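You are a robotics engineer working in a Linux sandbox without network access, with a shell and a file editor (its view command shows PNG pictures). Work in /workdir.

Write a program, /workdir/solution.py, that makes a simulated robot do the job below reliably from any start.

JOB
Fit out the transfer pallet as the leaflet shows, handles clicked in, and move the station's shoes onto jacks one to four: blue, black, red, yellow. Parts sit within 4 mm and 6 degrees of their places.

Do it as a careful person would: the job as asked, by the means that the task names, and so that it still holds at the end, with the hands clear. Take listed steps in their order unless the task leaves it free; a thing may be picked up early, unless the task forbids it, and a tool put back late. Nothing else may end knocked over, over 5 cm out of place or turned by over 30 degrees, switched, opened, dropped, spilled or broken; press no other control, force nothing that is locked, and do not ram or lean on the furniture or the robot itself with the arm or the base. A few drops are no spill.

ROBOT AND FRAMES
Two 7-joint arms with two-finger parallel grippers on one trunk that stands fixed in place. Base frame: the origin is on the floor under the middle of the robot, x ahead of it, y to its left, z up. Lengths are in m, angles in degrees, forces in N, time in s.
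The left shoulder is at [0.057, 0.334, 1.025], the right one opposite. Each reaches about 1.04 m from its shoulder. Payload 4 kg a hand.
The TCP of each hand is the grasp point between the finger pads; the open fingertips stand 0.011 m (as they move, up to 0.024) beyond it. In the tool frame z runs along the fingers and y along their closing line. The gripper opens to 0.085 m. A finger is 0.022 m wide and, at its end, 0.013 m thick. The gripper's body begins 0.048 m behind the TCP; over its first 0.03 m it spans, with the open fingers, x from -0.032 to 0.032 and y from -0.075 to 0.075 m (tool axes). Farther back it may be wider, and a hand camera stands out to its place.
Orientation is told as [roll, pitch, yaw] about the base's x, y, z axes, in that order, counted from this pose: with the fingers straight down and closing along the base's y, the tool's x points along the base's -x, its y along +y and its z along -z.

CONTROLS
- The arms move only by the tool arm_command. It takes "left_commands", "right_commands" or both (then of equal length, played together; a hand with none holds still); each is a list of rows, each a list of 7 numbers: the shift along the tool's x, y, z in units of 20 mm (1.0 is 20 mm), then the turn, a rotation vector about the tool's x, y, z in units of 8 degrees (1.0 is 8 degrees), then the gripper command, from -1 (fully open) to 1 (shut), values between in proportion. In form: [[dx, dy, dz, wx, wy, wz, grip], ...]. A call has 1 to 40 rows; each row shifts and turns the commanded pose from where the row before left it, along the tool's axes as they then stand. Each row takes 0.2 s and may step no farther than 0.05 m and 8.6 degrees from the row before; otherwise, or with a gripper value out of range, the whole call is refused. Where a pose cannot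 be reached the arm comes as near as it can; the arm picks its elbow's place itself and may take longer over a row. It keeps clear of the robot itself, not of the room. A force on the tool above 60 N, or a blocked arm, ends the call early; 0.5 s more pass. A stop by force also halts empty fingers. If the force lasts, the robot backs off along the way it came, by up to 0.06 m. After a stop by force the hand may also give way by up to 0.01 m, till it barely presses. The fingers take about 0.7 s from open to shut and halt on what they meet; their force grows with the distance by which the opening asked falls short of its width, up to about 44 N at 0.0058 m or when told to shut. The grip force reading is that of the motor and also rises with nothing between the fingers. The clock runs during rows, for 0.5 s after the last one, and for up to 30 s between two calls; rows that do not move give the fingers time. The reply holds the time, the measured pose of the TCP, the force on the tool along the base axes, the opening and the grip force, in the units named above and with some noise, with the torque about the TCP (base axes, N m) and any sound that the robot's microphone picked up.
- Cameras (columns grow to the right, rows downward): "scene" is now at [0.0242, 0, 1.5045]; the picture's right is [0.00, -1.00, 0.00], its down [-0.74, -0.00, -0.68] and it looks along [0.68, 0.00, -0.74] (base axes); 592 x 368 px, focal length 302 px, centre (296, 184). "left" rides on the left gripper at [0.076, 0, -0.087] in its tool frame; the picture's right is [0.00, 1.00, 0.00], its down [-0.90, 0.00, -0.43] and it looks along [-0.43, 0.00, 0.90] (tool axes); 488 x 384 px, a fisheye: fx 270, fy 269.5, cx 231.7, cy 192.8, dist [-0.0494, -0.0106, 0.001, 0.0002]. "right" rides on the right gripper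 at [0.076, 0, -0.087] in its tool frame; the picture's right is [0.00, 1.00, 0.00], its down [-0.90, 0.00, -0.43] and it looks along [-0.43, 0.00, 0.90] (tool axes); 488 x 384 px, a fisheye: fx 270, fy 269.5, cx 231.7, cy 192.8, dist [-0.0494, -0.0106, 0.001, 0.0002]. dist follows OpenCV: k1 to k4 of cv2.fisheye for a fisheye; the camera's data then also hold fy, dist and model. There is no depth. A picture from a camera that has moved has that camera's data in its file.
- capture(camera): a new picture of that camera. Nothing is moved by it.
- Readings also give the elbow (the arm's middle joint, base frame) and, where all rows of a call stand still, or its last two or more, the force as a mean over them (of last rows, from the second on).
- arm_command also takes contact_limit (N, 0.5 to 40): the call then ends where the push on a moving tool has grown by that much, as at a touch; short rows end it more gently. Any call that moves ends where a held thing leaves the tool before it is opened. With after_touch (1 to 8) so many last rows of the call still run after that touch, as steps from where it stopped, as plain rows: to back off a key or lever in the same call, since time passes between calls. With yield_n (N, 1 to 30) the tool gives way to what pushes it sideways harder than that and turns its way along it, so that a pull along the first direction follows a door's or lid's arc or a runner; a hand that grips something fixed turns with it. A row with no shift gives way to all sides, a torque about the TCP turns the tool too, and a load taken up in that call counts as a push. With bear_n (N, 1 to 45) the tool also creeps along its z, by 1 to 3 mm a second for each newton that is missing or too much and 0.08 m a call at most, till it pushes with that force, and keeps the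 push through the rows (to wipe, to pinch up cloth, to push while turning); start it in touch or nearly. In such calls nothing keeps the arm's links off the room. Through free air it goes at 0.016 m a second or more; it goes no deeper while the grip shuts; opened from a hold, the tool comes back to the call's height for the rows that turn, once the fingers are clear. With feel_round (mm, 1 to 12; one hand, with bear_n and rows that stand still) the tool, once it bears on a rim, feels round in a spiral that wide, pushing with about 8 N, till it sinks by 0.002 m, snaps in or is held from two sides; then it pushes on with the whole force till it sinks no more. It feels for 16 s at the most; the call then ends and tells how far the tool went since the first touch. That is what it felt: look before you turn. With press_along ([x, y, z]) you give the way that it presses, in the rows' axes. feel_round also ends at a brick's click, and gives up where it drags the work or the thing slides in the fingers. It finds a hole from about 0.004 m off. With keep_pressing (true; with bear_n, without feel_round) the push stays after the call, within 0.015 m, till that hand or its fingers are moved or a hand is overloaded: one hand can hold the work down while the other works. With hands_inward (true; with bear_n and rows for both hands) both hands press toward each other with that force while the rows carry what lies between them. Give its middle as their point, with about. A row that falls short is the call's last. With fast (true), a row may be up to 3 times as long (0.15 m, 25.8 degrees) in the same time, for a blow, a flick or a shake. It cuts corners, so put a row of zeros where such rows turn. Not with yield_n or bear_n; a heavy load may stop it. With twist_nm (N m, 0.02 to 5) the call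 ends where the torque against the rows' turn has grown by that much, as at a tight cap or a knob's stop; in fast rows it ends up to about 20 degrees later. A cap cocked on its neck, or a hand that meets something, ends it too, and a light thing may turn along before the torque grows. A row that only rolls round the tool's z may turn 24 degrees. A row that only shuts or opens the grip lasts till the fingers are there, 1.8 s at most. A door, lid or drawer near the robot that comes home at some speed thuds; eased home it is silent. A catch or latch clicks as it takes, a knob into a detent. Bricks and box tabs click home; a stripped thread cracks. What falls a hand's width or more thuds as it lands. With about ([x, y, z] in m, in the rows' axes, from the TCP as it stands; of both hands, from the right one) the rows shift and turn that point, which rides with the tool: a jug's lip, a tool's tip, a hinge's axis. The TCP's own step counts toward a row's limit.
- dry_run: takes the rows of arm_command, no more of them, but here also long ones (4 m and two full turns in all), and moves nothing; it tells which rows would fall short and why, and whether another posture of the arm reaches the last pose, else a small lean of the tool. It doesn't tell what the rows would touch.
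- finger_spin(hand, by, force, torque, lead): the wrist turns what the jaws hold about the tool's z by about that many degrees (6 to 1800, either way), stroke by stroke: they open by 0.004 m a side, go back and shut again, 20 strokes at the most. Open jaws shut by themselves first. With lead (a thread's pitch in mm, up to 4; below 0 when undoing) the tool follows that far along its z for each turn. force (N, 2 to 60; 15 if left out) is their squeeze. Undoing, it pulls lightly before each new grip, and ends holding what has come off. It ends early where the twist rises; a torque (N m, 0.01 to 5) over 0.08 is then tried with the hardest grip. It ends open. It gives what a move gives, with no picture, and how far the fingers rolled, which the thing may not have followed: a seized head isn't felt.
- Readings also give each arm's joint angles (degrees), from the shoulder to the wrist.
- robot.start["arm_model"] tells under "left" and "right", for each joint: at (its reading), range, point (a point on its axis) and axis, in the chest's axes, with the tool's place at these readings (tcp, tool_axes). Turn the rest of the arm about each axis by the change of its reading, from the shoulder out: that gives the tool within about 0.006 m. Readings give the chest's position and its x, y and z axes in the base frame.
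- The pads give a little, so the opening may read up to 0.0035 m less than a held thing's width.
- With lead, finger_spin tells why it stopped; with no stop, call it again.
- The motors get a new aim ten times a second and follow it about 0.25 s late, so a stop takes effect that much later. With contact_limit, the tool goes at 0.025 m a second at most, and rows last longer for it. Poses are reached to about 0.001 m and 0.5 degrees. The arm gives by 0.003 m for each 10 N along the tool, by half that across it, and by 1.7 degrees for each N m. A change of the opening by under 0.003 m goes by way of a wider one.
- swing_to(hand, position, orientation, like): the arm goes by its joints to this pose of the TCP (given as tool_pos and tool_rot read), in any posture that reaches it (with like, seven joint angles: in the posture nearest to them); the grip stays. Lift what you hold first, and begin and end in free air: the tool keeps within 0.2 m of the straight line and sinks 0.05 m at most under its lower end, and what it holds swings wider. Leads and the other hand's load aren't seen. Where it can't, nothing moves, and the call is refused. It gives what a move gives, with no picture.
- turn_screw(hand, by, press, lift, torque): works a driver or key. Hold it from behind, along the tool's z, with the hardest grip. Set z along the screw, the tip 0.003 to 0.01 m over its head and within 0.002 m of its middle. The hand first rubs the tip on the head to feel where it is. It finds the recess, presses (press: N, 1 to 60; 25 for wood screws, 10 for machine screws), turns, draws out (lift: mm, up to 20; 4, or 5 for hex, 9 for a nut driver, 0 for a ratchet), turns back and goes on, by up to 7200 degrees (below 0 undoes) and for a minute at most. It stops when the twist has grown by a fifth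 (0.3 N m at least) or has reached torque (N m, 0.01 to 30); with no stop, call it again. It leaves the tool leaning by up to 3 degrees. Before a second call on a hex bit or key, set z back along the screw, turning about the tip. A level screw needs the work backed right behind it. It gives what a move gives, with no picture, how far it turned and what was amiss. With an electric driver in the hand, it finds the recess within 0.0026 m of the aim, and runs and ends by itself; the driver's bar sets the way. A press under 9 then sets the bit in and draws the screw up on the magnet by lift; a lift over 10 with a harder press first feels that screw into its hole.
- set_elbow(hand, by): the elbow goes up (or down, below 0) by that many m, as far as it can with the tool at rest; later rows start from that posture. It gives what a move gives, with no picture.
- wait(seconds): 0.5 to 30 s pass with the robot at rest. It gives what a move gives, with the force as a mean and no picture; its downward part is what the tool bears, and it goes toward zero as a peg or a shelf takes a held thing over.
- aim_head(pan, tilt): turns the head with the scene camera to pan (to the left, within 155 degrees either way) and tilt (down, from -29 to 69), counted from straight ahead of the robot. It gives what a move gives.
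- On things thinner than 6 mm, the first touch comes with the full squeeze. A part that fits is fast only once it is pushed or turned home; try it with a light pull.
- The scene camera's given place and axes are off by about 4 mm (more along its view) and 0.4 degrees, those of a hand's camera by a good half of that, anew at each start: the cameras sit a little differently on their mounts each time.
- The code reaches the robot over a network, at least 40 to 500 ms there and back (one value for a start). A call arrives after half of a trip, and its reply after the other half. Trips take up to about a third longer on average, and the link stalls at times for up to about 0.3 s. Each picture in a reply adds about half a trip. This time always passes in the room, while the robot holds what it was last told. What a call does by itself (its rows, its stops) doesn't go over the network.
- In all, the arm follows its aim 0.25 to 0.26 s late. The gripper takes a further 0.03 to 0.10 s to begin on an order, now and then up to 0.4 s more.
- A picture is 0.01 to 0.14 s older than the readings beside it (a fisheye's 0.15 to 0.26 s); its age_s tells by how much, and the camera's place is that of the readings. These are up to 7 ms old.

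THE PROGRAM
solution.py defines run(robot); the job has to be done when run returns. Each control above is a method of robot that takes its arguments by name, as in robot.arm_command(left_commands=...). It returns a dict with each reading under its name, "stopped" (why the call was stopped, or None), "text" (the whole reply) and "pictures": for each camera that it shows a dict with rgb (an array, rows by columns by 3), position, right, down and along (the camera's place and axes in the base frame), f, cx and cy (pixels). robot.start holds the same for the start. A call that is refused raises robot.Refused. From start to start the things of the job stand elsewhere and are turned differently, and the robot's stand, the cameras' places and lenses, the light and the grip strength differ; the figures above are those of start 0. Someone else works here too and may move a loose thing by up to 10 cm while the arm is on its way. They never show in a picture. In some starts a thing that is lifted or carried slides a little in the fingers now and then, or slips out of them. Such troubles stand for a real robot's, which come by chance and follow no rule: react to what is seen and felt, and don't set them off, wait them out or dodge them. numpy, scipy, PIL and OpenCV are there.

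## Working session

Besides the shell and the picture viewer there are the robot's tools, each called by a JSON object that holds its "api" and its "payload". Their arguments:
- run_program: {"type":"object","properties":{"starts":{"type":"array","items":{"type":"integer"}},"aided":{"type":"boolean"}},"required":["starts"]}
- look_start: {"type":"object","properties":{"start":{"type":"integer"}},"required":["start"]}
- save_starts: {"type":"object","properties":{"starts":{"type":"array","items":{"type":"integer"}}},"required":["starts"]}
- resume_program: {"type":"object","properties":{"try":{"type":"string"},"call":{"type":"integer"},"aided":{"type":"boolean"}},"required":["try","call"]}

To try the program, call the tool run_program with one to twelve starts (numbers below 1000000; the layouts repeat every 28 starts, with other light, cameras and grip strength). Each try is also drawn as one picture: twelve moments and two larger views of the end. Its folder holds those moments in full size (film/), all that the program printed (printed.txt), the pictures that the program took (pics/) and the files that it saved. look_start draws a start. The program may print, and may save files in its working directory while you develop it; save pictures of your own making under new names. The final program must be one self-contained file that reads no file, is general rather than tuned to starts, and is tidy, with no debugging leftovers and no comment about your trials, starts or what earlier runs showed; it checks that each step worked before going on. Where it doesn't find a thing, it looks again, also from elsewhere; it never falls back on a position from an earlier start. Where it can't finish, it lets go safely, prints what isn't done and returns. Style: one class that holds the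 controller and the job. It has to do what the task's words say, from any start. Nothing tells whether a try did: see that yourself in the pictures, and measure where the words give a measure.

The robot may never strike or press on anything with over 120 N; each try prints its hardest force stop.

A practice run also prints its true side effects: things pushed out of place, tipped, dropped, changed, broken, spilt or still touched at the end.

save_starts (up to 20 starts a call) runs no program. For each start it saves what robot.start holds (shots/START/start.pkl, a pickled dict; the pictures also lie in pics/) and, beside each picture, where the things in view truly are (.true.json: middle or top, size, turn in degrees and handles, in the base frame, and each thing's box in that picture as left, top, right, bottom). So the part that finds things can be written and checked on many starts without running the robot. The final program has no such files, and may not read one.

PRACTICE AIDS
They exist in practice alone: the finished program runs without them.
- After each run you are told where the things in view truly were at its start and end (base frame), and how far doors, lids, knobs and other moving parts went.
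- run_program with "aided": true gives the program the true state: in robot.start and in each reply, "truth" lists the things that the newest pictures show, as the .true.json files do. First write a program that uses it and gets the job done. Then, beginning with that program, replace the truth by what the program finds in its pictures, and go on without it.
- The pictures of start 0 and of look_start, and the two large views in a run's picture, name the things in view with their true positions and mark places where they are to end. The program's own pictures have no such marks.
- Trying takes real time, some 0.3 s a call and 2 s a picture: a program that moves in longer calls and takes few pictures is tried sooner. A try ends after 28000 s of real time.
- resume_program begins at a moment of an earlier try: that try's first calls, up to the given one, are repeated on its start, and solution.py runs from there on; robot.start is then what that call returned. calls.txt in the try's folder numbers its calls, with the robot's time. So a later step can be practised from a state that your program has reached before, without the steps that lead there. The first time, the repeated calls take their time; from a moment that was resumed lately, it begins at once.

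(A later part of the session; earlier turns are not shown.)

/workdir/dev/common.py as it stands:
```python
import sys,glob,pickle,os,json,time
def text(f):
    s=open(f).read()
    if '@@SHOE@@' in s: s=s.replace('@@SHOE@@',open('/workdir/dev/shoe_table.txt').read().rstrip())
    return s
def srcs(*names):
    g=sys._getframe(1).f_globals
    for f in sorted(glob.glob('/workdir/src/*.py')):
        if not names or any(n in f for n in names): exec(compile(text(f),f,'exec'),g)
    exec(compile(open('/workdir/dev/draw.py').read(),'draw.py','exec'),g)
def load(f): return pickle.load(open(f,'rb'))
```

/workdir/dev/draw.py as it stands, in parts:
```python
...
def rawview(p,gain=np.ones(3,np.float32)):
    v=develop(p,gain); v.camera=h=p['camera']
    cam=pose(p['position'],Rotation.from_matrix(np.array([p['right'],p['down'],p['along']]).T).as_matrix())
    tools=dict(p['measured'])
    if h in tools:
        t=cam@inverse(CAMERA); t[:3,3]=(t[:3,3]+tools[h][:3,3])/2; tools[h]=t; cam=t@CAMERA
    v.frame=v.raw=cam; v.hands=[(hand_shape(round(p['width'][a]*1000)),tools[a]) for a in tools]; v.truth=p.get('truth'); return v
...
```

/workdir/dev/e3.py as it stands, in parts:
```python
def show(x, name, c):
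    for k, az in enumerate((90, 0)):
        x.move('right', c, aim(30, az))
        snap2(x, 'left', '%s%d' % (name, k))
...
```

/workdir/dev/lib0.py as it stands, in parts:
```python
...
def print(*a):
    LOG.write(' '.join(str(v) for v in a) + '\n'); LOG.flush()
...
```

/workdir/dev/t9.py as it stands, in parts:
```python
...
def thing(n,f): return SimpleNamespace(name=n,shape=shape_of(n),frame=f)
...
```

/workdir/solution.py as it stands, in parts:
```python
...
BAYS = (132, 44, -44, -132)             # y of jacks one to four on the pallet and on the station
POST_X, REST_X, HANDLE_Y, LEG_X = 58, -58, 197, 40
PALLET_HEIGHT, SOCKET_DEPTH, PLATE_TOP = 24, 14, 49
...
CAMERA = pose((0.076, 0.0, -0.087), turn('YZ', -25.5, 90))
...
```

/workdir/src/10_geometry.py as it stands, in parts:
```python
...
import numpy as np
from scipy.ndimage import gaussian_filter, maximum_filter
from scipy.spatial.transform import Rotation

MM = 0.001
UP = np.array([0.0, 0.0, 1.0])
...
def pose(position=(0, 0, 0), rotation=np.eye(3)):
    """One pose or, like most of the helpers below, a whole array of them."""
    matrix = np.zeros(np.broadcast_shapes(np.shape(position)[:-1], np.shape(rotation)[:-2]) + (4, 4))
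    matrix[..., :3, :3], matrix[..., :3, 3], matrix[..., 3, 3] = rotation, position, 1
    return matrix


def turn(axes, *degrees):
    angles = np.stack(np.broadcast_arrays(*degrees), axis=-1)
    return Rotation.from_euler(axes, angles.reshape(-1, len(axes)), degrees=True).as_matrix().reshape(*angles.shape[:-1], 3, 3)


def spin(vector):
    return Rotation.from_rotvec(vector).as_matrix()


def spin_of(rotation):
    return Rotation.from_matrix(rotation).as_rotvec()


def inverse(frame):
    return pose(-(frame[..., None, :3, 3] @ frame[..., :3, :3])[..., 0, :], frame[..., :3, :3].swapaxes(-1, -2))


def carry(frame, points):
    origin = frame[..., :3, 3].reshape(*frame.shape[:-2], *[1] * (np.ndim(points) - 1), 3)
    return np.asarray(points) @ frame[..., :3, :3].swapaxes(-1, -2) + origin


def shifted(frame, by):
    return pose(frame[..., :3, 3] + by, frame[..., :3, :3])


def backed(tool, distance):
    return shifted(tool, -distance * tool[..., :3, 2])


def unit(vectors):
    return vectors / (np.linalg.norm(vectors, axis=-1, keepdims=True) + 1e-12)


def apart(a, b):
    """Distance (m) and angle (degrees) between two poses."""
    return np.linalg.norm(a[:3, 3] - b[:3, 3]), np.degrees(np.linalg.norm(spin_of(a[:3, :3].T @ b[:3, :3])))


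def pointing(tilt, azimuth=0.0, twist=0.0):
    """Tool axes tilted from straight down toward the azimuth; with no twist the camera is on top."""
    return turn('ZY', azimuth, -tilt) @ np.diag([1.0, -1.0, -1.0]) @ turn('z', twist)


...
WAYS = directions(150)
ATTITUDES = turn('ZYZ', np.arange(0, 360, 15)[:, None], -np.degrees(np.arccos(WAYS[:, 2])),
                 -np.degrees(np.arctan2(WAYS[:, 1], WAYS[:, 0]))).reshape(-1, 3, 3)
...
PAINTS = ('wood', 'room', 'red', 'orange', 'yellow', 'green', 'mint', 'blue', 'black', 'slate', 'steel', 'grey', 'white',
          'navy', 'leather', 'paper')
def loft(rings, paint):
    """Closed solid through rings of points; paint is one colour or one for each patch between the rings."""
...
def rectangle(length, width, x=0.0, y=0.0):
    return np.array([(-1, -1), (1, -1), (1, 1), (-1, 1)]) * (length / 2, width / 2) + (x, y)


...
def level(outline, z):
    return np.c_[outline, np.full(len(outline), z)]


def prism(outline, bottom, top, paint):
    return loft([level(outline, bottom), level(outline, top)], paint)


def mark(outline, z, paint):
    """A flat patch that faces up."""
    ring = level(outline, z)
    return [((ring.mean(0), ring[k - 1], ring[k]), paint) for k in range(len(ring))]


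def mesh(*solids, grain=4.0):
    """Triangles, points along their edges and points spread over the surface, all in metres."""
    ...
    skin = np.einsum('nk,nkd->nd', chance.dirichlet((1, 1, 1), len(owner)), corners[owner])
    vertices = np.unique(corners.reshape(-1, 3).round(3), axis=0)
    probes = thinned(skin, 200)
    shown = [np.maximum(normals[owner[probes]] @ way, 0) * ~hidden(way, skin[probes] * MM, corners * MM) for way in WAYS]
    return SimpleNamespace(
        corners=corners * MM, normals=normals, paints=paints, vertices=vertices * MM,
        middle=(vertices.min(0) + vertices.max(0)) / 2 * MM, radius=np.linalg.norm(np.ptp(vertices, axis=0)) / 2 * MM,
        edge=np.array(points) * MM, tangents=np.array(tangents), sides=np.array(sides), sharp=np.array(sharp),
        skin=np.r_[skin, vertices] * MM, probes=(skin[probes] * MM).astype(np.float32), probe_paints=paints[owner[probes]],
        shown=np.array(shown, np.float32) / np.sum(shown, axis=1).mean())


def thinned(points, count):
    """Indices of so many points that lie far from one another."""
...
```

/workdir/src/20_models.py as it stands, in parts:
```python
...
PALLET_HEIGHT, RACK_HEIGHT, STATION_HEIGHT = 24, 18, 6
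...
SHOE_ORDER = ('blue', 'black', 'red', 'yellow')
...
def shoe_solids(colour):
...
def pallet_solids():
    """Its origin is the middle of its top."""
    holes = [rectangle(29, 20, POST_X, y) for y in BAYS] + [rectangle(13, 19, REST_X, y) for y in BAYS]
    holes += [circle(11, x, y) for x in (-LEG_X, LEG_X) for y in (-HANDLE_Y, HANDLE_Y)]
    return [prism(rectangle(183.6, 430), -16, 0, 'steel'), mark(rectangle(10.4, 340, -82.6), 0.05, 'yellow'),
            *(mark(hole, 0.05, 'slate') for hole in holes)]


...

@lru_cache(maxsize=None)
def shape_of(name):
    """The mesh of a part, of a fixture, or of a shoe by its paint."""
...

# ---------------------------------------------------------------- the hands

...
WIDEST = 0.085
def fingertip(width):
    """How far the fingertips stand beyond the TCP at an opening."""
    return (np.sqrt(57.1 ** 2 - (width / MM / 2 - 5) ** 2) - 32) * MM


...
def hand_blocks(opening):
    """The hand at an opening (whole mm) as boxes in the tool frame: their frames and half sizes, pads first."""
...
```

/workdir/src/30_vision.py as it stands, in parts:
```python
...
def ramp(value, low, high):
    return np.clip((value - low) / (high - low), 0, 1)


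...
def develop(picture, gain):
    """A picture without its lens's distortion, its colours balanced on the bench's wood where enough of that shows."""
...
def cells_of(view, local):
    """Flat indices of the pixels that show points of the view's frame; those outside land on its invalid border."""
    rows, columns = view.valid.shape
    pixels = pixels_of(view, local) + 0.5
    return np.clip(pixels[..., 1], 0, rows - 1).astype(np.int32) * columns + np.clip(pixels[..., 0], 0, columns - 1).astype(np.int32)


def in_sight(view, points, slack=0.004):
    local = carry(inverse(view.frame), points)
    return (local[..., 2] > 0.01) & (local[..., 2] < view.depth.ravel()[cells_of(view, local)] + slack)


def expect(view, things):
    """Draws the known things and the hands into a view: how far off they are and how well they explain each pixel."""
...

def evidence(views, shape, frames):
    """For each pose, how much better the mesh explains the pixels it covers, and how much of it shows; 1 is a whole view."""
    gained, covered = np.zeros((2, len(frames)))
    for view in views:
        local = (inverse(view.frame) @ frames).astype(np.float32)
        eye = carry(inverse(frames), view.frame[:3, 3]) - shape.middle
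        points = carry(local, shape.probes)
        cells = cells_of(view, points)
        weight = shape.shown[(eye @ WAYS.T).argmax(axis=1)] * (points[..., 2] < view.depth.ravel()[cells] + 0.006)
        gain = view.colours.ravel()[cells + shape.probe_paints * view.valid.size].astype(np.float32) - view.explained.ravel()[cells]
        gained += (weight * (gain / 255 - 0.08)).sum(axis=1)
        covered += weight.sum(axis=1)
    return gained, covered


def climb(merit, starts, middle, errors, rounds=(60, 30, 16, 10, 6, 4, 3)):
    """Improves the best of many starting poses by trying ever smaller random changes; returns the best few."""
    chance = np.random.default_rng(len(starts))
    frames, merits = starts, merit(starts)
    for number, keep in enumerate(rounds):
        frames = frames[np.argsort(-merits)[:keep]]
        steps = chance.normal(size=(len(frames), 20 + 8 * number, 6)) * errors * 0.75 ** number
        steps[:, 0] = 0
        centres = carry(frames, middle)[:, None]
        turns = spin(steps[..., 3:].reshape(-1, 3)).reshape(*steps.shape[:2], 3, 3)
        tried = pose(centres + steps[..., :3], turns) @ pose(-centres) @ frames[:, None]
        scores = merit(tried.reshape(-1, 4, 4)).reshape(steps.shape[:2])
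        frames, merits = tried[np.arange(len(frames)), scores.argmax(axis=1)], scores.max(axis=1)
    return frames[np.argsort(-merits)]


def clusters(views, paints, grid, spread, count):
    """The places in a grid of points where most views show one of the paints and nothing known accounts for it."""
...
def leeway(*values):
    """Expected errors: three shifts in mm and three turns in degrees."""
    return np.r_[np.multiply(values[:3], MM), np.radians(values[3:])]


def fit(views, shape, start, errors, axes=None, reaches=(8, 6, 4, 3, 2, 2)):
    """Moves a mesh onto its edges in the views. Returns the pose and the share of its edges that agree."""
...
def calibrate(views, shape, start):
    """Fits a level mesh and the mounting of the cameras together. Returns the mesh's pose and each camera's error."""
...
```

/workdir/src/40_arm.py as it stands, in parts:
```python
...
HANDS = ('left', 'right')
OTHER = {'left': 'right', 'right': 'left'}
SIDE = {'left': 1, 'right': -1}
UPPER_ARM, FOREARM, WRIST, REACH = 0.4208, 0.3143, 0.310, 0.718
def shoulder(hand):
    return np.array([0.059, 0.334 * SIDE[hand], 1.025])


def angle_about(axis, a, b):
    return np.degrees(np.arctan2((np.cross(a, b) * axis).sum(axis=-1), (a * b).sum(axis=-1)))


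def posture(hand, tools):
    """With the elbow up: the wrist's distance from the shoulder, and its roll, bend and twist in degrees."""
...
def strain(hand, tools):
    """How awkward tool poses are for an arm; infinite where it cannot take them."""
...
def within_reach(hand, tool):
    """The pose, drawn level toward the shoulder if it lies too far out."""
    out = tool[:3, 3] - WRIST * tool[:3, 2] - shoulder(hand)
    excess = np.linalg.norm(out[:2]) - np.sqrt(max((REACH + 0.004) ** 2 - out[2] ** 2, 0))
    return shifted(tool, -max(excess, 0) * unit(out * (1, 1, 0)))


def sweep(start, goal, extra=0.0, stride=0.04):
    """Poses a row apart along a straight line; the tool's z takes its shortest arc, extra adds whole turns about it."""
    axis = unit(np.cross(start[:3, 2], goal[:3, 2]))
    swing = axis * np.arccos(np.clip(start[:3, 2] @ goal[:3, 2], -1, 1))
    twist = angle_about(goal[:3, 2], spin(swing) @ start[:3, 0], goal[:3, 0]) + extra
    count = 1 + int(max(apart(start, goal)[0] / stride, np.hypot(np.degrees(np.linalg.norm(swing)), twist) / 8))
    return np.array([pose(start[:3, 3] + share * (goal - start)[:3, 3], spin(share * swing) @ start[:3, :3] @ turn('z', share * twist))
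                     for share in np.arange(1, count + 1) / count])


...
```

View /workdir/view/a.png

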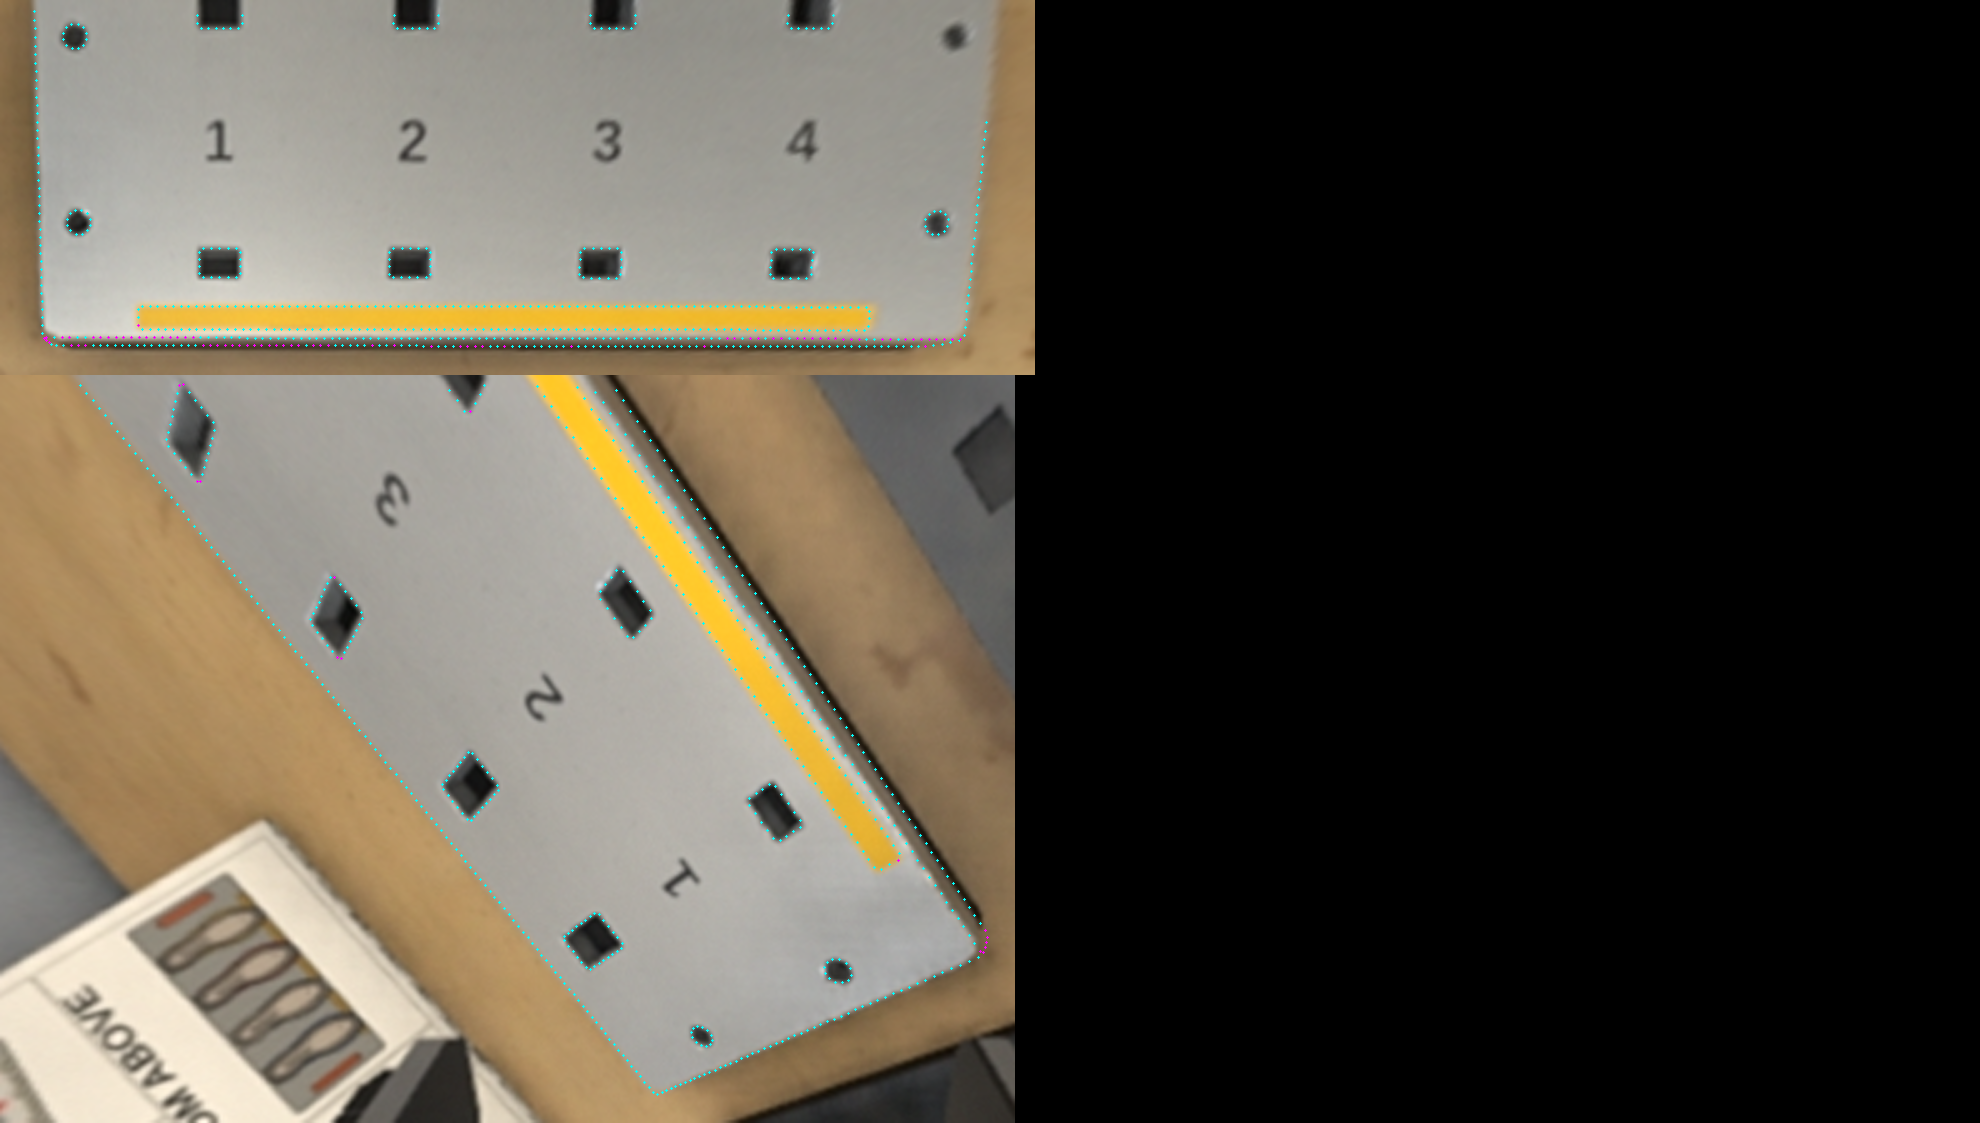

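```bash
cd /workdir && python3 - <<'E'
s=open('src/20_models.py').read()
s=s.replace("""    return [prism(rectangle(183.6, 430), -16, 0, 'steel'), mark(rectangle(10.4, 340, -82.6), 0.05, 'yellow'),
""","""    slab = loft([level(rectangle(183.6, 430), z) for z in (-PALLET_HEIGHT, -0.1, 0)], [['paper'], ['steel']])
    return [slab, mark(rectangle(10.4, 340, -82.5), 0.05, 'yellow'),
""").replace("""'yellow'),
            *(mark(hole""","""'yellow'), *(mark(hole""")
a=s.index("@lru_cache(maxsize=None)\ndef shape_of"); b=s.index("# ---------------------------------------------------------------- the hands")
s=s[:a]+'''def rack_solids():
    """Its origin is the middle of its top."""
    return [prism(rectangle(50, 783), -RACK_HEIGHT, 0, 'slate')]


def leaflet_solids():
    """A tent card; its origin is the middle of its front foot."""
    return [loft([[(-6, y, 0), (148, y, 262), (250, y, 0)] for y in (-211, 211)], 'paper')]


@lru_cache(maxsize=None)
def shape_of(name):
    """The mesh of a part, of a fixture, or of a shoe by its paint."""
    if name in PAINTS:
        return mesh(*shoe_solids(name), grain=4.0)
    solids, grain = {'handle': (handle_solids, 3), 'post': (post_solids, 3), 'rest': (rest_solids, 3), 'pallet': (pallet_solids, 6),
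                     'station': (station_solids, 5), 'rack': (rack_solids, 7), 'leaflet': (leaflet_solids, 11)}[name]
    return mesh(*solids(), grain=grain)


'''+s[b:]
a=s.index("@lru_cache(maxsize=None)\ndef hand_shape")
s=s[:a]+'''def boxes(frames, halves, paint):
    """The triangles of some boxes, and points spread over their faces."""
    cube = np.array([corners for corners, _ in prism(rectangle(2, 2), -1, 1, paint)])
    corners, skin = [], []
    for frame, half in zip(frames, halves):
        lattice = np.array(list(product(*(np.linspace(-1, 1, 2 + int(size / 0.009)) for size in half))))
        corners += [carry(frame, cube * half)]
        skin += [carry(frame, lattice[np.abs(lattice).max(axis=1) == 1] * half)]
    corners = np.concatenate(corners)
    return SimpleNamespace(corners=corners, paints=np.full(len(corners), PAINTS.index(paint)), skin=np.concatenate(skin))


@lru_cache(maxsize=None)
def hand_shape(opening):
    return boxes(*hand_blocks(opening), 'black')


def limb(start, end):
    """A link of an arm as a shape and its pose."""
    along = unit(end - start)
    across = unit(np.cross(along, (1, 2, 3)))
    return (boxes([pose()], [(0.055, 0.055, np.linalg.norm(end - start) / 2 + 0.05)], 'paper'),
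            pose((start + end) / 2, np.c_[across, np.cross(along, across), along]))
'''
open('src/20_models.py','w').write(s)

s=open('src/30_vision.py').read()
a=s.index("def evidence("); b=s.index("def climb(")
s=s[:a]+'''def probed(view, shape, frames):
    """For each pose and probe of a mesh: how much it shows (1 in all for a whole view), how like its paint its pixel
    is, and how well that pixel is explained already."""
    eye = carry(inverse(frames), view.frame[:3, 3]) - shape.middle
    points = carry((inverse(view.frame) @ frames).astype(np.float32), shape.probes)
    cells = cells_of(view, points)
    weight = shape.shown[(eye @ WAYS.T).argmax(axis=1)] * (points[..., 2] < view.depth.ravel()[cells] + 0.006)
    return (weight, view.colours.ravel()[cells + shape.probe_paints * view.valid.size] / np.float32(255),
            view.explained.ravel()[cells] / np.float32(255))


def evidence(views, shape, frames):
    """For each pose, how much better the mesh explains the pixels it covers than what is known does."""
    return sum((weight * (like - explained - 0.08)).sum(axis=1) for weight, like, explained in (probed(view, shape, frames) for view in views))


def resemblance(views, shape, frame, paints=PAINTS):
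    """How like their paints the mesh's visible patches of these paints are, and how much of them shows."""
    weight, like, _ = np.concatenate([probed(view, shape, frame[None]) for view in views], axis=1)
    weight = weight * np.isin(shape.probe_paints, [PAINTS.index(paint) for paint in paints])
    return (weight * like).sum() / (weight.sum() + 0.002), weight.sum()


'''+s[b:]
open('src/30_vision.py','w').write(s)
E
cat > src/35_find.py <<'E'

# ---------------------------------------------------------------- searching the bench

TELLTALES = {'shoe': ('red', 'yellow', 'blue', 'white', 'mint'), 'handle': ('orange',), 'rest': ('green',), 'post': ('steel', 'navy')}
CELL = 0.005
PLAN = np.stack(np.meshgrid(np.arange(0.2, 1.4, CELL), np.arange(-1.1, 1.1, CELL), [0.0], indexing='ij'), axis=-1)[:, :, 0]


def plan_cells(points):
    """Where points lie in maps of the room as seen from above."""
    index = ((points[..., :2] - PLAN[0, 0, :2]) / CELL + 0.5).astype(int)
    return index[..., 0].clip(0, PLAN.shape[0] - 1), index[..., 1].clip(0, PLAN.shape[1] - 1)


def bench_map(views, height):
    """How far each cell of the plan lies inside the outline of the wooden top."""
    wood = np.zeros(PLAN.shape[:2], np.uint8)
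    for view in views:
        cells = cells_of(view, carry(inverse(view.frame), PLAN + UP * height))
        wood |= (view.colours[PAINTS.index('wood')].ravel()[cells] > 200) & view.valid.ravel()[cells]
    _, labels, sizes, _ = cv2.connectedComponentsWithStats(cv2.morphologyEx(wood, cv2.MORPH_OPEN, np.ones((3, 3))))
    top = (labels == 1 + sizes[1:, cv2.CC_STAT_AREA].argmax()).astype(np.uint8)
    cv2.fillConvexPoly(top, cv2.convexHull(cv2.findNonZero(top)), 1)
    return CELL * (cv2.distanceTransform(top, cv2.DIST_L2, 3) - cv2.distanceTransform(1 - top, cv2.DIST_L2, 3))


def nearest_views(views, point, count=5):
    """The closest views that show the neighbourhood of a point."""
    around = point + 0.02 * WAYS[:75:5]
    showing = [view for view in views if in_sight(view, around).mean() > 0.3]
    return sorted(showing, key=lambda view: np.linalg.norm(view.frame[:3, 3] - point))[:count]


def judged(views, shape, frame, agreeing):
    """A pose, how much of the thing shows, how well colours and edges match, and how sure a find it would be."""
    like, covered = resemblance(views, shape, frame)
    gained = evidence(views, shape, frame[None])[0] / (covered + 0.1)
    return SimpleNamespace(frame=frame, covered=covered, like=like, agreeing=agreeing, match=0.5 * like + 0.5 * agreeing,
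                           quality=0.25 * like + 0.25 * gained + 0.5 * agreeing)


def merit_of(found):
    return found.quality * min(found.covered, 4) ** 0.3


def refine(views, shape, start, reaches=(8, 6, 4, 3, 2, 2)):
    """Fits a resting thing near a pose, and sets it exactly upright if its edges allow that."""
    frame, agreeing = fit(views, shape, start, leeway(6, 6, 6, 8, 8, 8), reaches=reaches)
    if frame[2, 2] > 0.99:
        level_axes = turn('z', np.degrees(np.arctan2(frame[1, 0], frame[0, 0])))
        straight = pose(carry(frame, shape.middle), level_axes) @ pose(-shape.middle)
        straight, share = fit(views, shape, straight, leeway(3, 3, 3, 0.1, 0.1, 5), reaches=(3, 2, 2))
        if share > agreeing - 0.06:
            frame, agreeing = straight, share
    return judged(views, shape, frame, agreeing)


def find_fixture(views, shape, telltale, height, region):
    """A level thing that faces the robot, with its origin at a height and within (x from, x to, y from, y to)."""
    def merit(frames):
        return evidence(views, shape, frames)

    places = list(product(np.arange(*region[:2], 0.02), np.arange(*region[2:], 0.03), [height]))
    starts = pose(np.array(places)[:, None], turn('z', np.arange(-20, 21, 10))).reshape(-1, 4, 4)
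    starts, found = starts[np.argsort(-merit(starts))], []
    while len(starts) and len(found) < 8:
        close = np.linalg.norm(starts[:, :3, 3] - starts[0, :3, 3], axis=1) < 0.12
        best = climb(merit, starts[close][:12], shape.middle, leeway(10, 15, 0, 0, 0, 3), rounds=(12, 6, 4, 2, 1, 1))[0]
        found.append(judged(views, shape, *fit(views, shape, best, leeway(20, 20, 0.3, 0.01, 0.01, 4), reaches=(12, 8, 5, 3, 2))))
        found[-1].quality *= 0.5 + 0.5 * resemblance(views, shape, found[-1].frame, [telltale])[0]
        starts = starts[~close]
    return max(found, key=merit_of)


def find_near(views, shape, point, paint, bench):
    """The best pose, in any attitude, of a thing that shows a paint at about that point."""
    own = shape.probe_paints == PAINTS.index('leather' if paint in SHOE_ORDER else paint)
    outline = shape.vertices[thinned(shape.vertices, 30)]

    def merit(frames):
        lowest = carry(frames, outline)[..., 2].min(axis=1) - bench
        return evidence(views, shape, frames) - len(views) * (ramp(lowest, 0, -0.03) + 0.3 * ramp(lowest, 0.025, 0.15))

    starts = pose(point, ATTITUDES) @ pose(-shape.probes[own].mean(axis=0))
    resting = shifted(starts, UP * (bench - carry(starts, outline)[..., 2].min(axis=1))[:, None])
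    spread = 3 + 80 * shape.radius
    frames = climb(merit, np.r_[starts[::2], resting], shape.middle, leeway(spread, spread, spread, 9, 9, 9))
    return max((refine(views, shape, frame) for frame in frames), key=merit_of)
E
cat > src/45_grips.py <<'E'

# ---------------------------------------------------------------- grips

# Where a part may be pinched: a point (mm), the axis along which the fingers close, and a cost for that place.
SITES = {
    'handle': [((0, 0, 53.5), 'y', 0), ((-22, 0, 53.5), 'y', 1), ((22, 0, 53.5), 'y', 1),
               ((-18, 0, 53.5), 'z', 0.3), ((18, 0, 53.5), 'z', 0.3), ((-40, 0, 20), 'x', 1.5), ((40, 0, 20), 'x', 1.5)],
    'post': [((0, 0, 47), 'y', 0), ((0, 0, 44.5), 'x', 0.6), ((0, 0, 18), 'y', 0.3), ((0, 0, 18), 'x', 0.4)],
    'rest': [((0, 0, 84), 'x', 0), ((0, 0, 92), 'y', 0.2), ((0, 0, 62), 'x', 0.2), ((0, 0, 62), 'y', 0.2),
             ((0, 0, 25), 'x', 0.4), ((0, 0, 25), 'y', 0.4)],
    'shoe': [((-8, 0, 66), 'y', 0), ((-32, 0, 64), 'y', 0.4), ((-92, 0, 73), 'y', 1.0), ((-14, 0, 14), 'y', 1.0),
             ((-94, 2, 68), 'z', 0.5), ((-112, 4, 68), 'z', 0.9)]}
DEPTHS = ((18, 0), (10, 0.1), (3, 0.5), (-3, 1.0))      # fingertips beyond the site (mm), and the cost of so shallow a grip
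SLACKS = ((0.026, 0), (0.016, 0.2), (0.010, 0.6))       # opening beyond the part's width, and the cost of so little
APPROACH = 0.07
FIELD_CORNER, FIELD_CELL, FIELD_SIZE = np.array([-0.076, 0.0, -0.40], np.float32), 0.002, (104, 56, 230)


@lru_cache(maxsize=None)
def hand_field(opening):
    """Distances (mm) from the space that the hand sweeps on its way in, over a grid on one side of the tool frame."""
    grid = FIELD_CORNER + np.moveaxis(np.indices(FIELD_SIZE, np.float32), 0, -1) * np.float32(FIELD_CELL)
    field = np.full(FIELD_SIZE, 25, np.float32)
    for frame, half in zip(*hand_blocks(opening)):
        extent = np.abs(frame[:3, :3]) @ half + 0.025
        low, high = (((frame[:3, 3] + side * extent - FIELD_CORNER) / FIELD_CELL).astype(int).clip(0) for side in (-1, 1))
        near = tuple(map(slice, low, high + 1))
        outside = np.maximum(np.abs(carry(inverse(frame), grid[near])) - half, 0)
        field[near] = np.minimum(field[near], np.linalg.norm(outside, axis=-1) / MM)
    cells = 2 * round(APPROACH / FIELD_CELL / 2)
    field = minimum_filter1d(field, cells + 1, axis=2, mode='nearest', origin=-cells // 2)
    field[:, :, 0] = 25
    return field.round().astype(np.uint8)


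def whole(opening):
    """An opening in mm, rounded to one of a few steps."""
    return np.minimum(4 * np.round(np.asarray(opening) / MM / 4), WIDEST / MM).astype(int)


def room(tools, openings, points):
    """For each tool pose and opening, the least distance (m) between the points and the hand on its way in."""
    gaps = np.zeros(len(tools))
    for k, (frame, opening) in enumerate(zip(inverse(tools).astype(np.float32), whole(openings))):
        local = carry(frame, points)
        local[:, 1] = np.abs(local[:, 1])
        cells = ((local - FIELD_CORNER) / np.float32(FIELD_CELL) + 0.5).astype(np.int32)
        gaps[k] = hand_field(opening).take(np.ravel_multi_index(cells.T, FIELD_SIZE, mode='clip')).min(initial=25) * MM
    return gaps


def pinched(points):
    """Width and middle of what lies between the pads, given its skin in the tool frame, and the share of a pad it covers."""
    between = points[(np.abs(points[:, 0]) < 0.011) & (points[:, 2] < 0) & (points[:, 2] > -0.036) & (np.abs(points[:, 1]) < 0.042), 1]
    if len(between) < 6:
        return 0.0, 0.0, 0
    touching = min((between > between.max() - 0.002).sum(), (between < between.min() + 0.002).sum())
    return np.ptp(between), (between.max() + between.min()) / 2, touching


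@lru_cache(maxsize=None)
def grips_of(kind):
    """All ways to hold a part: the tool's pose in the part's frame, the width held, and a cost."""
    shape = shape_of('leather' if kind == 'shoe' else kind)
    closing = {'x': turn('z', 90), 'y': np.eye(3), 'z': turn('x', 90)}
    skews = (0, -14, 14) if kind == 'shoe' else (0,)
    frames, widths, costs = [], [], []
    for (point, axis, cost), angle, skew, (depth, shallow) in product(SITES[kind], range(0, 360, 15), skews, DEPTHS):
        tips = pose(np.multiply(point, MM), closing[axis] @ turn('YX', angle, skew)) @ pose((0, 0, depth * MM))
        width, middle, touching = pinched(carry(inverse(tips), shape.skin))
        tool = tips @ pose((0, middle, -fingertip(width)))
        if touching * shape.grain ** 2 > 30 and width < 0.072 and room(tool[None], [width + 0.012], shape.skin)[0] >= 0.003:
            frames += [tool, tool @ pose(rotation=turn('z', 180))]
            widths += [width] * 2
            costs += [cost + shallow + abs(skew) / 12 + 0.8 * ramp(touching * shape.grain ** 2, 200, 30)] * 2
    return SimpleNamespace(frames=np.array(frames), widths=np.array(widths), costs=np.array(costs))


def rate(grips, frame, obstacles, bench, wanted=True):
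    """What it costs each hand to grip or release a part that rests at a pose, and the best opening for each grip."""
    tools = frame @ grips.frames
    costs = np.array([strain(hand, tools) for hand in HANDS]) + 0.25 * (np.degrees(np.arccos(-tools[:, 2, 2].clip(-1, 1))) / 45) ** 2
    usable = np.flatnonzero((np.isfinite(costs) & wanted).any(axis=0))
    lowest = np.array([carry(tools[k], hand_shape(whole(grips.widths[k]).item()).skin)[:, 2].min() for k in usable]) - bench
    usable, lowest = usable[lowest > 0.001], lowest[lowest > 0.001]
    obstacles = obstacles[np.linalg.norm(obstacles - frame[:3, 3], axis=1) < 0.32]
    crowding, openings = np.full(len(tools), np.inf), np.zeros(len(tools))
    for slack, price in SLACKS:
        todo = crowding[usable] > price + 0.1
        opening = whole(grips.widths[usable[todo]] + slack) * MM
        gaps = room(tools[usable[todo]], opening, obstacles)
        cost = np.where(gaps >= 0.003, price + 3 * ramp(gaps, 0.014, 0.002) ** 2 + 0.5 * ramp(lowest[todo], 0.005, 0), np.inf)
        better = cost < crowding[usable[todo]]
        crowding[usable[todo][better]], openings[usable[todo][better]] = cost[better], opening[better]
    return costs + crowding, openings
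E
python3 - <<'E'
s=open('/workdir/src/10_geometry.py').read()
s=s.replace("from scipy.ndimage import gaussian_filter, maximum_filter\n","from scipy.ndimage import gaussian_filter, maximum_filter, minimum_filter1d\nfrom scipy.spatial import cKDTree\n")
s=s.replace("        skin=np.r_[skin, vertices] * MM, probes","        grain=grain, skin=np.r_[skin, vertices] * MM, probes")
open('/workdir/src/10_geometry.py','w').write(s)
E
cat > dev/t15.py <<'E'
import sys; sys.path.insert(0,'dev')
from common import *
srcs('10_','20_','30_','35_','40_','45_')
T=time.time(); f=hand_field(40); print(time.time()-T, f[38,0,::10], f[38,12,::10])
for k in SITES:
    T=time.time(); g=grips_of(k); print(k,len(g.frames),time.time()-T)
    for w in np.unique((g.widths*1000/3).round()*3):
        m=(g.widths*1000/3).round()*3==w; print('   w',w,m.sum(),'min cost %.2f'%g.costs[m].min(), np.unique(np.abs(g.frames[m][:,:3,1]).argmax(1)))
E
python3 dev/t15.py
```

```text
0.9854793548583984 [25  0  0  0  0  0  0  0  0  0  0  0  0  0  0  0  0  0 15 20 20 20 25] [25  0  0  0  0  0  0  0  0  0  0  0  0  0  0  0  0  0  0  0  0  0 17]
handle 984 1.028205156326294
   w 6.0 2 min cost 3.19 [0]
   w 9.0 272 min cost 1.50 [0]
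   w 15.0 710 min cost 0.00 [1 2]
post 664 1.040614366531372
   w 18.0 88 min cost 0.30 [1]
   w 27.0 108 min cost 0.40 [0]
   w 36.0 234 min cost 0.00 [1]
   w 69.0 234 min cost 0.60 [0]
rest 1014 0.5941295623779297
   w 12.0 536 min cost 0.00 [0]
   w 18.0 314 min cost 0.20 [1]
   w 30.0 164 min cost 0.21 [1]
shoe 1926 2.596785306930542
   w 21.0 14 min cost 2.00 [1]
   w 24.0 38 min cost 1.50 [1]
   w 27.0 86 min cost 1.00 [1]
   w 30.0 68 min cost 1.00 [1]
   w 33.0 88 min cost 1.40 [1 2]
   w 36.0 190 min cost 0.90 [1 2]
   w 39.0 176 min cost 0.54 [2]
   w 42.0 322 min cost 0.40 [1 2]
   w 45.0 366 min cost 0.00 [1 2]
   w 48.0 130 min cost 1.17 [1 2]
   w 51.0 60 min cost 1.27 [1 2]
   w 54.0 12 min cost 2.23 [1]
   w 57.0 2 min cost 3.23 [2]
   w 60.0 12 min cost 2.46 [1 2]
   w 63.0 148 min cost 2.11 [1]
   w 66.0 174 min cost 1.00 [1]
   w 69.0 32 min cost 2.17 [1]
   w 72.0 8 min cost 2.28 [1]
```

```bash
cd /workdir && python3 - <<'E'
s=open('src/35_find.py').read()
s=s.replace('''def find_fixture(views, shape, telltale, height, region):
    """A level thing that faces the robot, with its origin at a height and within (x from, x to, y from, y to)."""
    def merit(frames):
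        return evidence(views, shape, frames)

    places = list(product(np.arange(*region[:2], 0.02), np.arange(*region[2:], 0.03), [height]))
''','''def track(views, shape, start, errors, axes=None):
    """Refits a thing in close views; where that fits poorly, other starts within its leeway are tried too."""
    axes = pose(carry(start, shape.middle)) if axes is None else axes

    def fitted(frame):
        return judged(views, shape, *fit(views, shape, frame, errors, axes, reaches=(14, 9, 6, 4, 3, 2, 2)))

    best = fitted(start)
    if best.match < PLAIN:
        twists = np.random.default_rng(0).normal(size=(1500, 6)) * errors * 1.5
        starts = axes @ pose(twists[:, :3], spin(twists[:, 3:])) @ inverse(axes) @ start
        other = max(map(fitted, starts[np.argsort(-evidence(views, shape, starts))[:4]]), key=merit_of)
        best = other if merit_of(other) > merit_of(best) + 0.03 else best
    return best


def find_fixture(views, shape, telltale, low, high):
    """A level thing that faces the robot, with its origin in the box between two corners."""
    def merit(frames):
        return np.concatenate([evidence(views, shape, batch) for batch in np.array_split(frames, 1 + len(frames) // 4000)])

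    places = list(product(*(np.arange(start, end + MM, step) for start, end, step in zip(low, high, (0.02, 0.03, 0.03)))))
    rise = (high[2] - low[2]) / MM / 8
''').replace("leeway(10, 15, 0, 0, 0, 3), rounds=(12, 6, 4, 2, 1, 1))[0]","leeway(10, 15, rise, 0, 0, 3), rounds=(12, 6, 4, 2, 1, 1))[0]").replace("leeway(20, 20, 0.3, 0.01, 0.01, 4)","leeway(20, 20, 0.1 + rise, 0.01, 0.01, 4)")
s=s.replace("CELL = 0.005\n","SURE, STILL, PLAIN = 0.52, 0.52, 0.72     # least quality of a find; least match of a known thing; a match beyond doubt\nCELL = 0.005\n")
open('src/35_find.py','w').write(s)

s=open('src/40_arm.py').read()
a=s.index('def sweep(')
s=s[:a]+'''def sweep(start, goal, extra=0.0, stride=0.035):
    """Poses a row apart along a straight line; the tool's z takes its shortest arc, extra adds whole turns about it."""
    axis = unit(np.cross(start[:3, 2], goal[:3, 2]))
    swing = axis * np.arccos(np.clip(start[:3, 2] @ goal[:3, 2], -1, 1))
    twist = angle_about(goal[:3, 2], spin(swing) @ start[:3, 0], goal[:3, 0]) + extra
    count = 1 + int(max(apart(start, goal)[0] / stride, np.hypot(np.degrees(np.linalg.norm(swing)), twist) / min(7.5, 800 * stride)))
    shares = np.arange(1, count + 1) / count
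    return pose(start[:3, 3] + shares[:, None] * (goal - start)[:3, 3],
                spin(shares[:, None] * swing) @ start[:3, :3] @ turn('z', shares * twist))


def through(*stops):
    """Poses a row apart from the first stop, which is left out, through all others."""
    return np.concatenate([sweep(start, goal) for start, goal in zip(stops, stops[1:])])


def course(hand, start, goal, twist):
    """The way between two tool poses that suits the arm best, given the wrist's twist now: straight, or by an easy pose."""
    def trouble(path):
        distance, roll, bend, twists = posture(hand, path)
        twists = np.unwrap(np.r_[twist, twists], period=360)[1:]
        return len(path) + 10 * (ramp(distance, 0.34, 0.28) + ramp(bend, 105, 120) + ramp(bend, 15, 0) + ramp(np.abs(roll), 115, 150)
                                 + 10 * ramp(np.abs(twists), 163, 200)).sum()

    paths = [sweep(start, goal, extra) for extra in (0, -360, 360)]
    middle = (start[:3, 3] + goal[:3, 3]) / 2
    for tilt, share in product((15, 40), (0.2, 0.5, 0.8)):
        easy = pose(middle, pointing(tilt, bearing(hand, middle), share * twist + (1 - share) * posture(hand, goal)[3]))
        paths.append(np.r_[sweep(start, easy), sweep(easy, goal)])
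    return min(paths, key=trouble)


def bearing(hand, point):
    return np.degrees(np.arctan2(point[1] - shoulder(hand)[1], point[0] - shoulder(hand)[0]))


def home(hand):
    """Out to the side, clear of the other arm and of the head's view."""
    return pose((0.42, 0.58 * SIDE[hand], 1.08), pointing(30, 30 * SIDE[hand]))


def looking_at(point, rotation, distance):
    """The tool pose that has the point a little above the middle of its camera's picture, clear of the fingers."""
    return pose(point, rotation) @ inverse(pose(carry(CAMERA, (0, -0.08 * distance, distance))))


def vantages(hand, point, floor, count, seed):
    """Easy tool poses above a floor that look at a point from sides as different as may be."""
    chance = np.random.default_rng(seed)
    rotations = pointing(chance.uniform(5, 55, 400), bearing(hand, point) + chance.uniform(-80, 80, 400), chance.uniform(-100, 100, 400))
    tools = looking_at(point, rotations, 0.24)
    lowest = carry(tools, hand_shape(85).skin)[..., 2].min(axis=1)
    tools = shifted(tools, (tools @ CAMERA)[:, :3, 2] * (np.maximum(floor - lowest, 0) / (tools @ CAMERA)[:, 2, 2])[:, None])
    effort = strain(hand, tools) + 8 * np.linalg.norm(tools[:, :3, 3] - point, axis=1)
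    tools = tools[np.argsort(effort)[:min(120, np.isfinite(effort).sum())]]
    chosen = tools[thinned(np.c_[2 * (tools @ CAMERA)[:, :3, 2], tools[:, :3, 1]], count)] if len(tools) else tools
    return chosen[np.argsort(posture(hand, chosen)[3])]
'''
open('src/40_arm.py','w').write(s)

s=open('src/45_grips.py').read()
s+='''

def alike(frames, frame, distance=0.012, degrees=20):
    return ((np.linalg.norm(frames[..., :3, 3] - frame[:3, 3], axis=-1) < distance)
            & ((frames[..., :3, :3] * frame[:3, :3]).sum(axis=(-1, -2)) > 1 + 2 * np.cos(np.radians(degrees))))


def varied(grips, costs, count=70):
    """Indices of the cheapest grips, leaving out those much like a cheaper one."""
    left, chosen = np.argsort(costs)[:np.isfinite(costs).sum()], []
    while len(left) and len(chosen) < count:
        chosen.append(left[0])
        left = left[~alike(grips.frames[left], grips.frames[left[0]])]
    return np.array(chosen, int)


def meeting(giver, shape, point, given, given_costs, taken, taken_costs):
    """The cheapest way to pass a part from hand to hand at a point: its cost, both grips' indices and the part's pose."""
    spots = pose(point, ATTITUDES) @ pose(-shape.middle)

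    def effort(hand, frames):
        tools = spots @ frames[:, None]
        own_side = -SIDE[hand] * tools[..., 1, 2]
        return np.where(own_side > 0.15, strain(hand, tools) + 2 * ramp(own_side, 0.6, 0.15) + 4 * ramp(tools[..., 2, 2], -0.3, 0.5), np.inf)

    def gaps(moving, some, standing, one):
        skin = carry(standing.frames[one], hand_shape(whole(standing.widths[one]).item()).skin)
        return room(moving.frames[some], moving.widths[some] + SLACKS[0][0], skin)

    gives, takes = varied(given, given_costs), varied(taken, taken_costs)
    best = (np.inf, 0, 0, None)
    if len(gives) and len(takes):
        gap = np.minimum([gaps(taken, takes, given, g) for g in gives], np.transpose([gaps(given, gives, taken, t) for t in takes]))
        pairs = np.where(gap > 0.009, 3 * ramp(gap, 0.025, 0.008), np.inf) + given_costs[gives, None] + taken_costs[takes]
        taking = effort(OTHER[giver], taken.frames[takes])
        for g, costs, giving in zip(gives, pairs, effort(giver, given.frames[gives])):
            totals = costs[:, None] + 0.5 * (giving + taking)
            t, spot = np.unravel_index(totals.argmin(), totals.shape)
            best = min(best, (totals[t, spot], g, takes[t], spots[spot]), key=lambda option: option[0])
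    return best
'''
open('src/45_grips.py','w').write(s)
E
cat > src/50_job.py <<'E'

# ---------------------------------------------------------------- the job

PLACES = [(name, pose(np.multiply(point, MM))) for name, point in (
    *(('handle', (0, y, -SOCKET_DEPTH)) for y in (HANDLE_Y, -HANDLE_Y)),
    *(('post', (POST_X, y, -SOCKET_DEPTH)) for y in BAYS),
    *(('rest', (REST_X, y, -SOCKET_DEPTH)) for y in BAYS),
    *((colour, (POST_X, y, PLATE_TOP - SOCKET_DEPTH)) for colour, y in zip(SHOE_ORDER, BAYS)))]
JACKS = [pose(np.multiply((POST_X, y, PLATE_TOP - STATION_SINK), MM)) for y in BAYS]
HALF_TURN = pose(rotation=turn('z', 180))
PECKS = [np.zeros(3)] + [radius * MM * turn('z', angle)[:, 0] for radius, step in ((2.0, 60), (4.0, 40)) for angle in range(0, 360, step)]
DETOUR, HAND_OVER, LAST_RESORT = 3.0, 3.5, 40.0
MOST_MOVES, MOST_SEARCHES = 10, 4


def kind_of(name):
    return 'shoe' if name in SHOE_ORDER else name


def seats(name, frame):
    """The poses in which a part fills a place."""
    return [frame] if name in SHOE_ORDER else [frame, frame @ HALF_TURN]


def sits(part, frame, distance=0.004, degrees=6):
    """Whether a part's middle and axes are those of a place."""
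    middle = pose(part.shape.middle)
    return part.frame is not None and alike(np.array(seats(part.name, frame)) @ middle, part.frame @ middle, distance, degrees).any()


def cheapest(plans):
    return min(plans, key=lambda plan: plan.cost, default=SimpleNamespace(cost=np.inf))


class Job:
    """The controller and the job. A step that goes wrong raises RuntimeError; the next step starts from what is then known."""

    def __init__(self, robot):
        self.robot, self.reply = robot, robot.start
        self.aim = {hand: self.measured(hand) for hand in HANDS}
        self.opening = dict.fromkeys(HANDS, WIDEST)
        self.gains = {camera: np.ones(3, np.float32) for camera in (*HANDS, 'scene')}
        self.mounts = {camera: pose() for camera in self.gains}
        self.fixtures, self.bench, self.inland = {}, None, None
        self.parts = [SimpleNamespace(name=name, kind=kind_of(name), shape=shape_of(name), frame=None, last=None, hand=None,
                                      hold=None, width=0.0, clicked=False, moves=0, searches=0, shunned=[]) for name, _ in PLACES]
        self.pictures = 0

    def run(self):
        checked = False
        for _ in range(200):
            try:
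                if self.inland is None:
                    self.survey()
                elif self.step():
                    checked = False
                elif checked:
                    break
                else:
                    self.check()
                    checked = True
            except (RuntimeError, self.robot.Refused) as setback:
                print('Setback:', setback)
                if self.inland is None and self.pictures > 40:
                    break
        self.finish()

    def step(self):
        """Does the next thing that there is to do; False if there is none."""
        held = [part for part in self.parts if part.hand]
        lost = [part for part in self.parts if part.frame is None and part.searches < MOST_SEARCHES]
        if held:
            self.deliver(held[0])
        elif lost:
            self.search(lost[0])
        elif pairs := self.next_pairs():
            self.fetch(*self.choose(pairs))
        else:
            return False
        return True

    def finish(self):
        for hand in HANDS:
            try:
                self.travel(hand, home(hand))
            except (RuntimeError, self.robot.Refused) as setback:
                print('Setback:', setback)
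        undone = [f'{name} at {frame[1, 3] / MM:.0f} mm from the middle' for name, frame in PLACES
                  if self.inland is None or not self.filler(name, frame)]
        print('Not done: ' + '; '.join(undone) if undone else 'The pallet is fitted out.')

    # ------------------------------------------------------------ what goes where

    def on_pallet(self, frame):
        return self.fixtures['pallet'].frame @ frame

    def filler(self, name, place):
        """The part that fills a place on the pallet."""
        return next((part for part in self.parts if part.name == name and not part.hand and sits(part, self.on_pallet(place))
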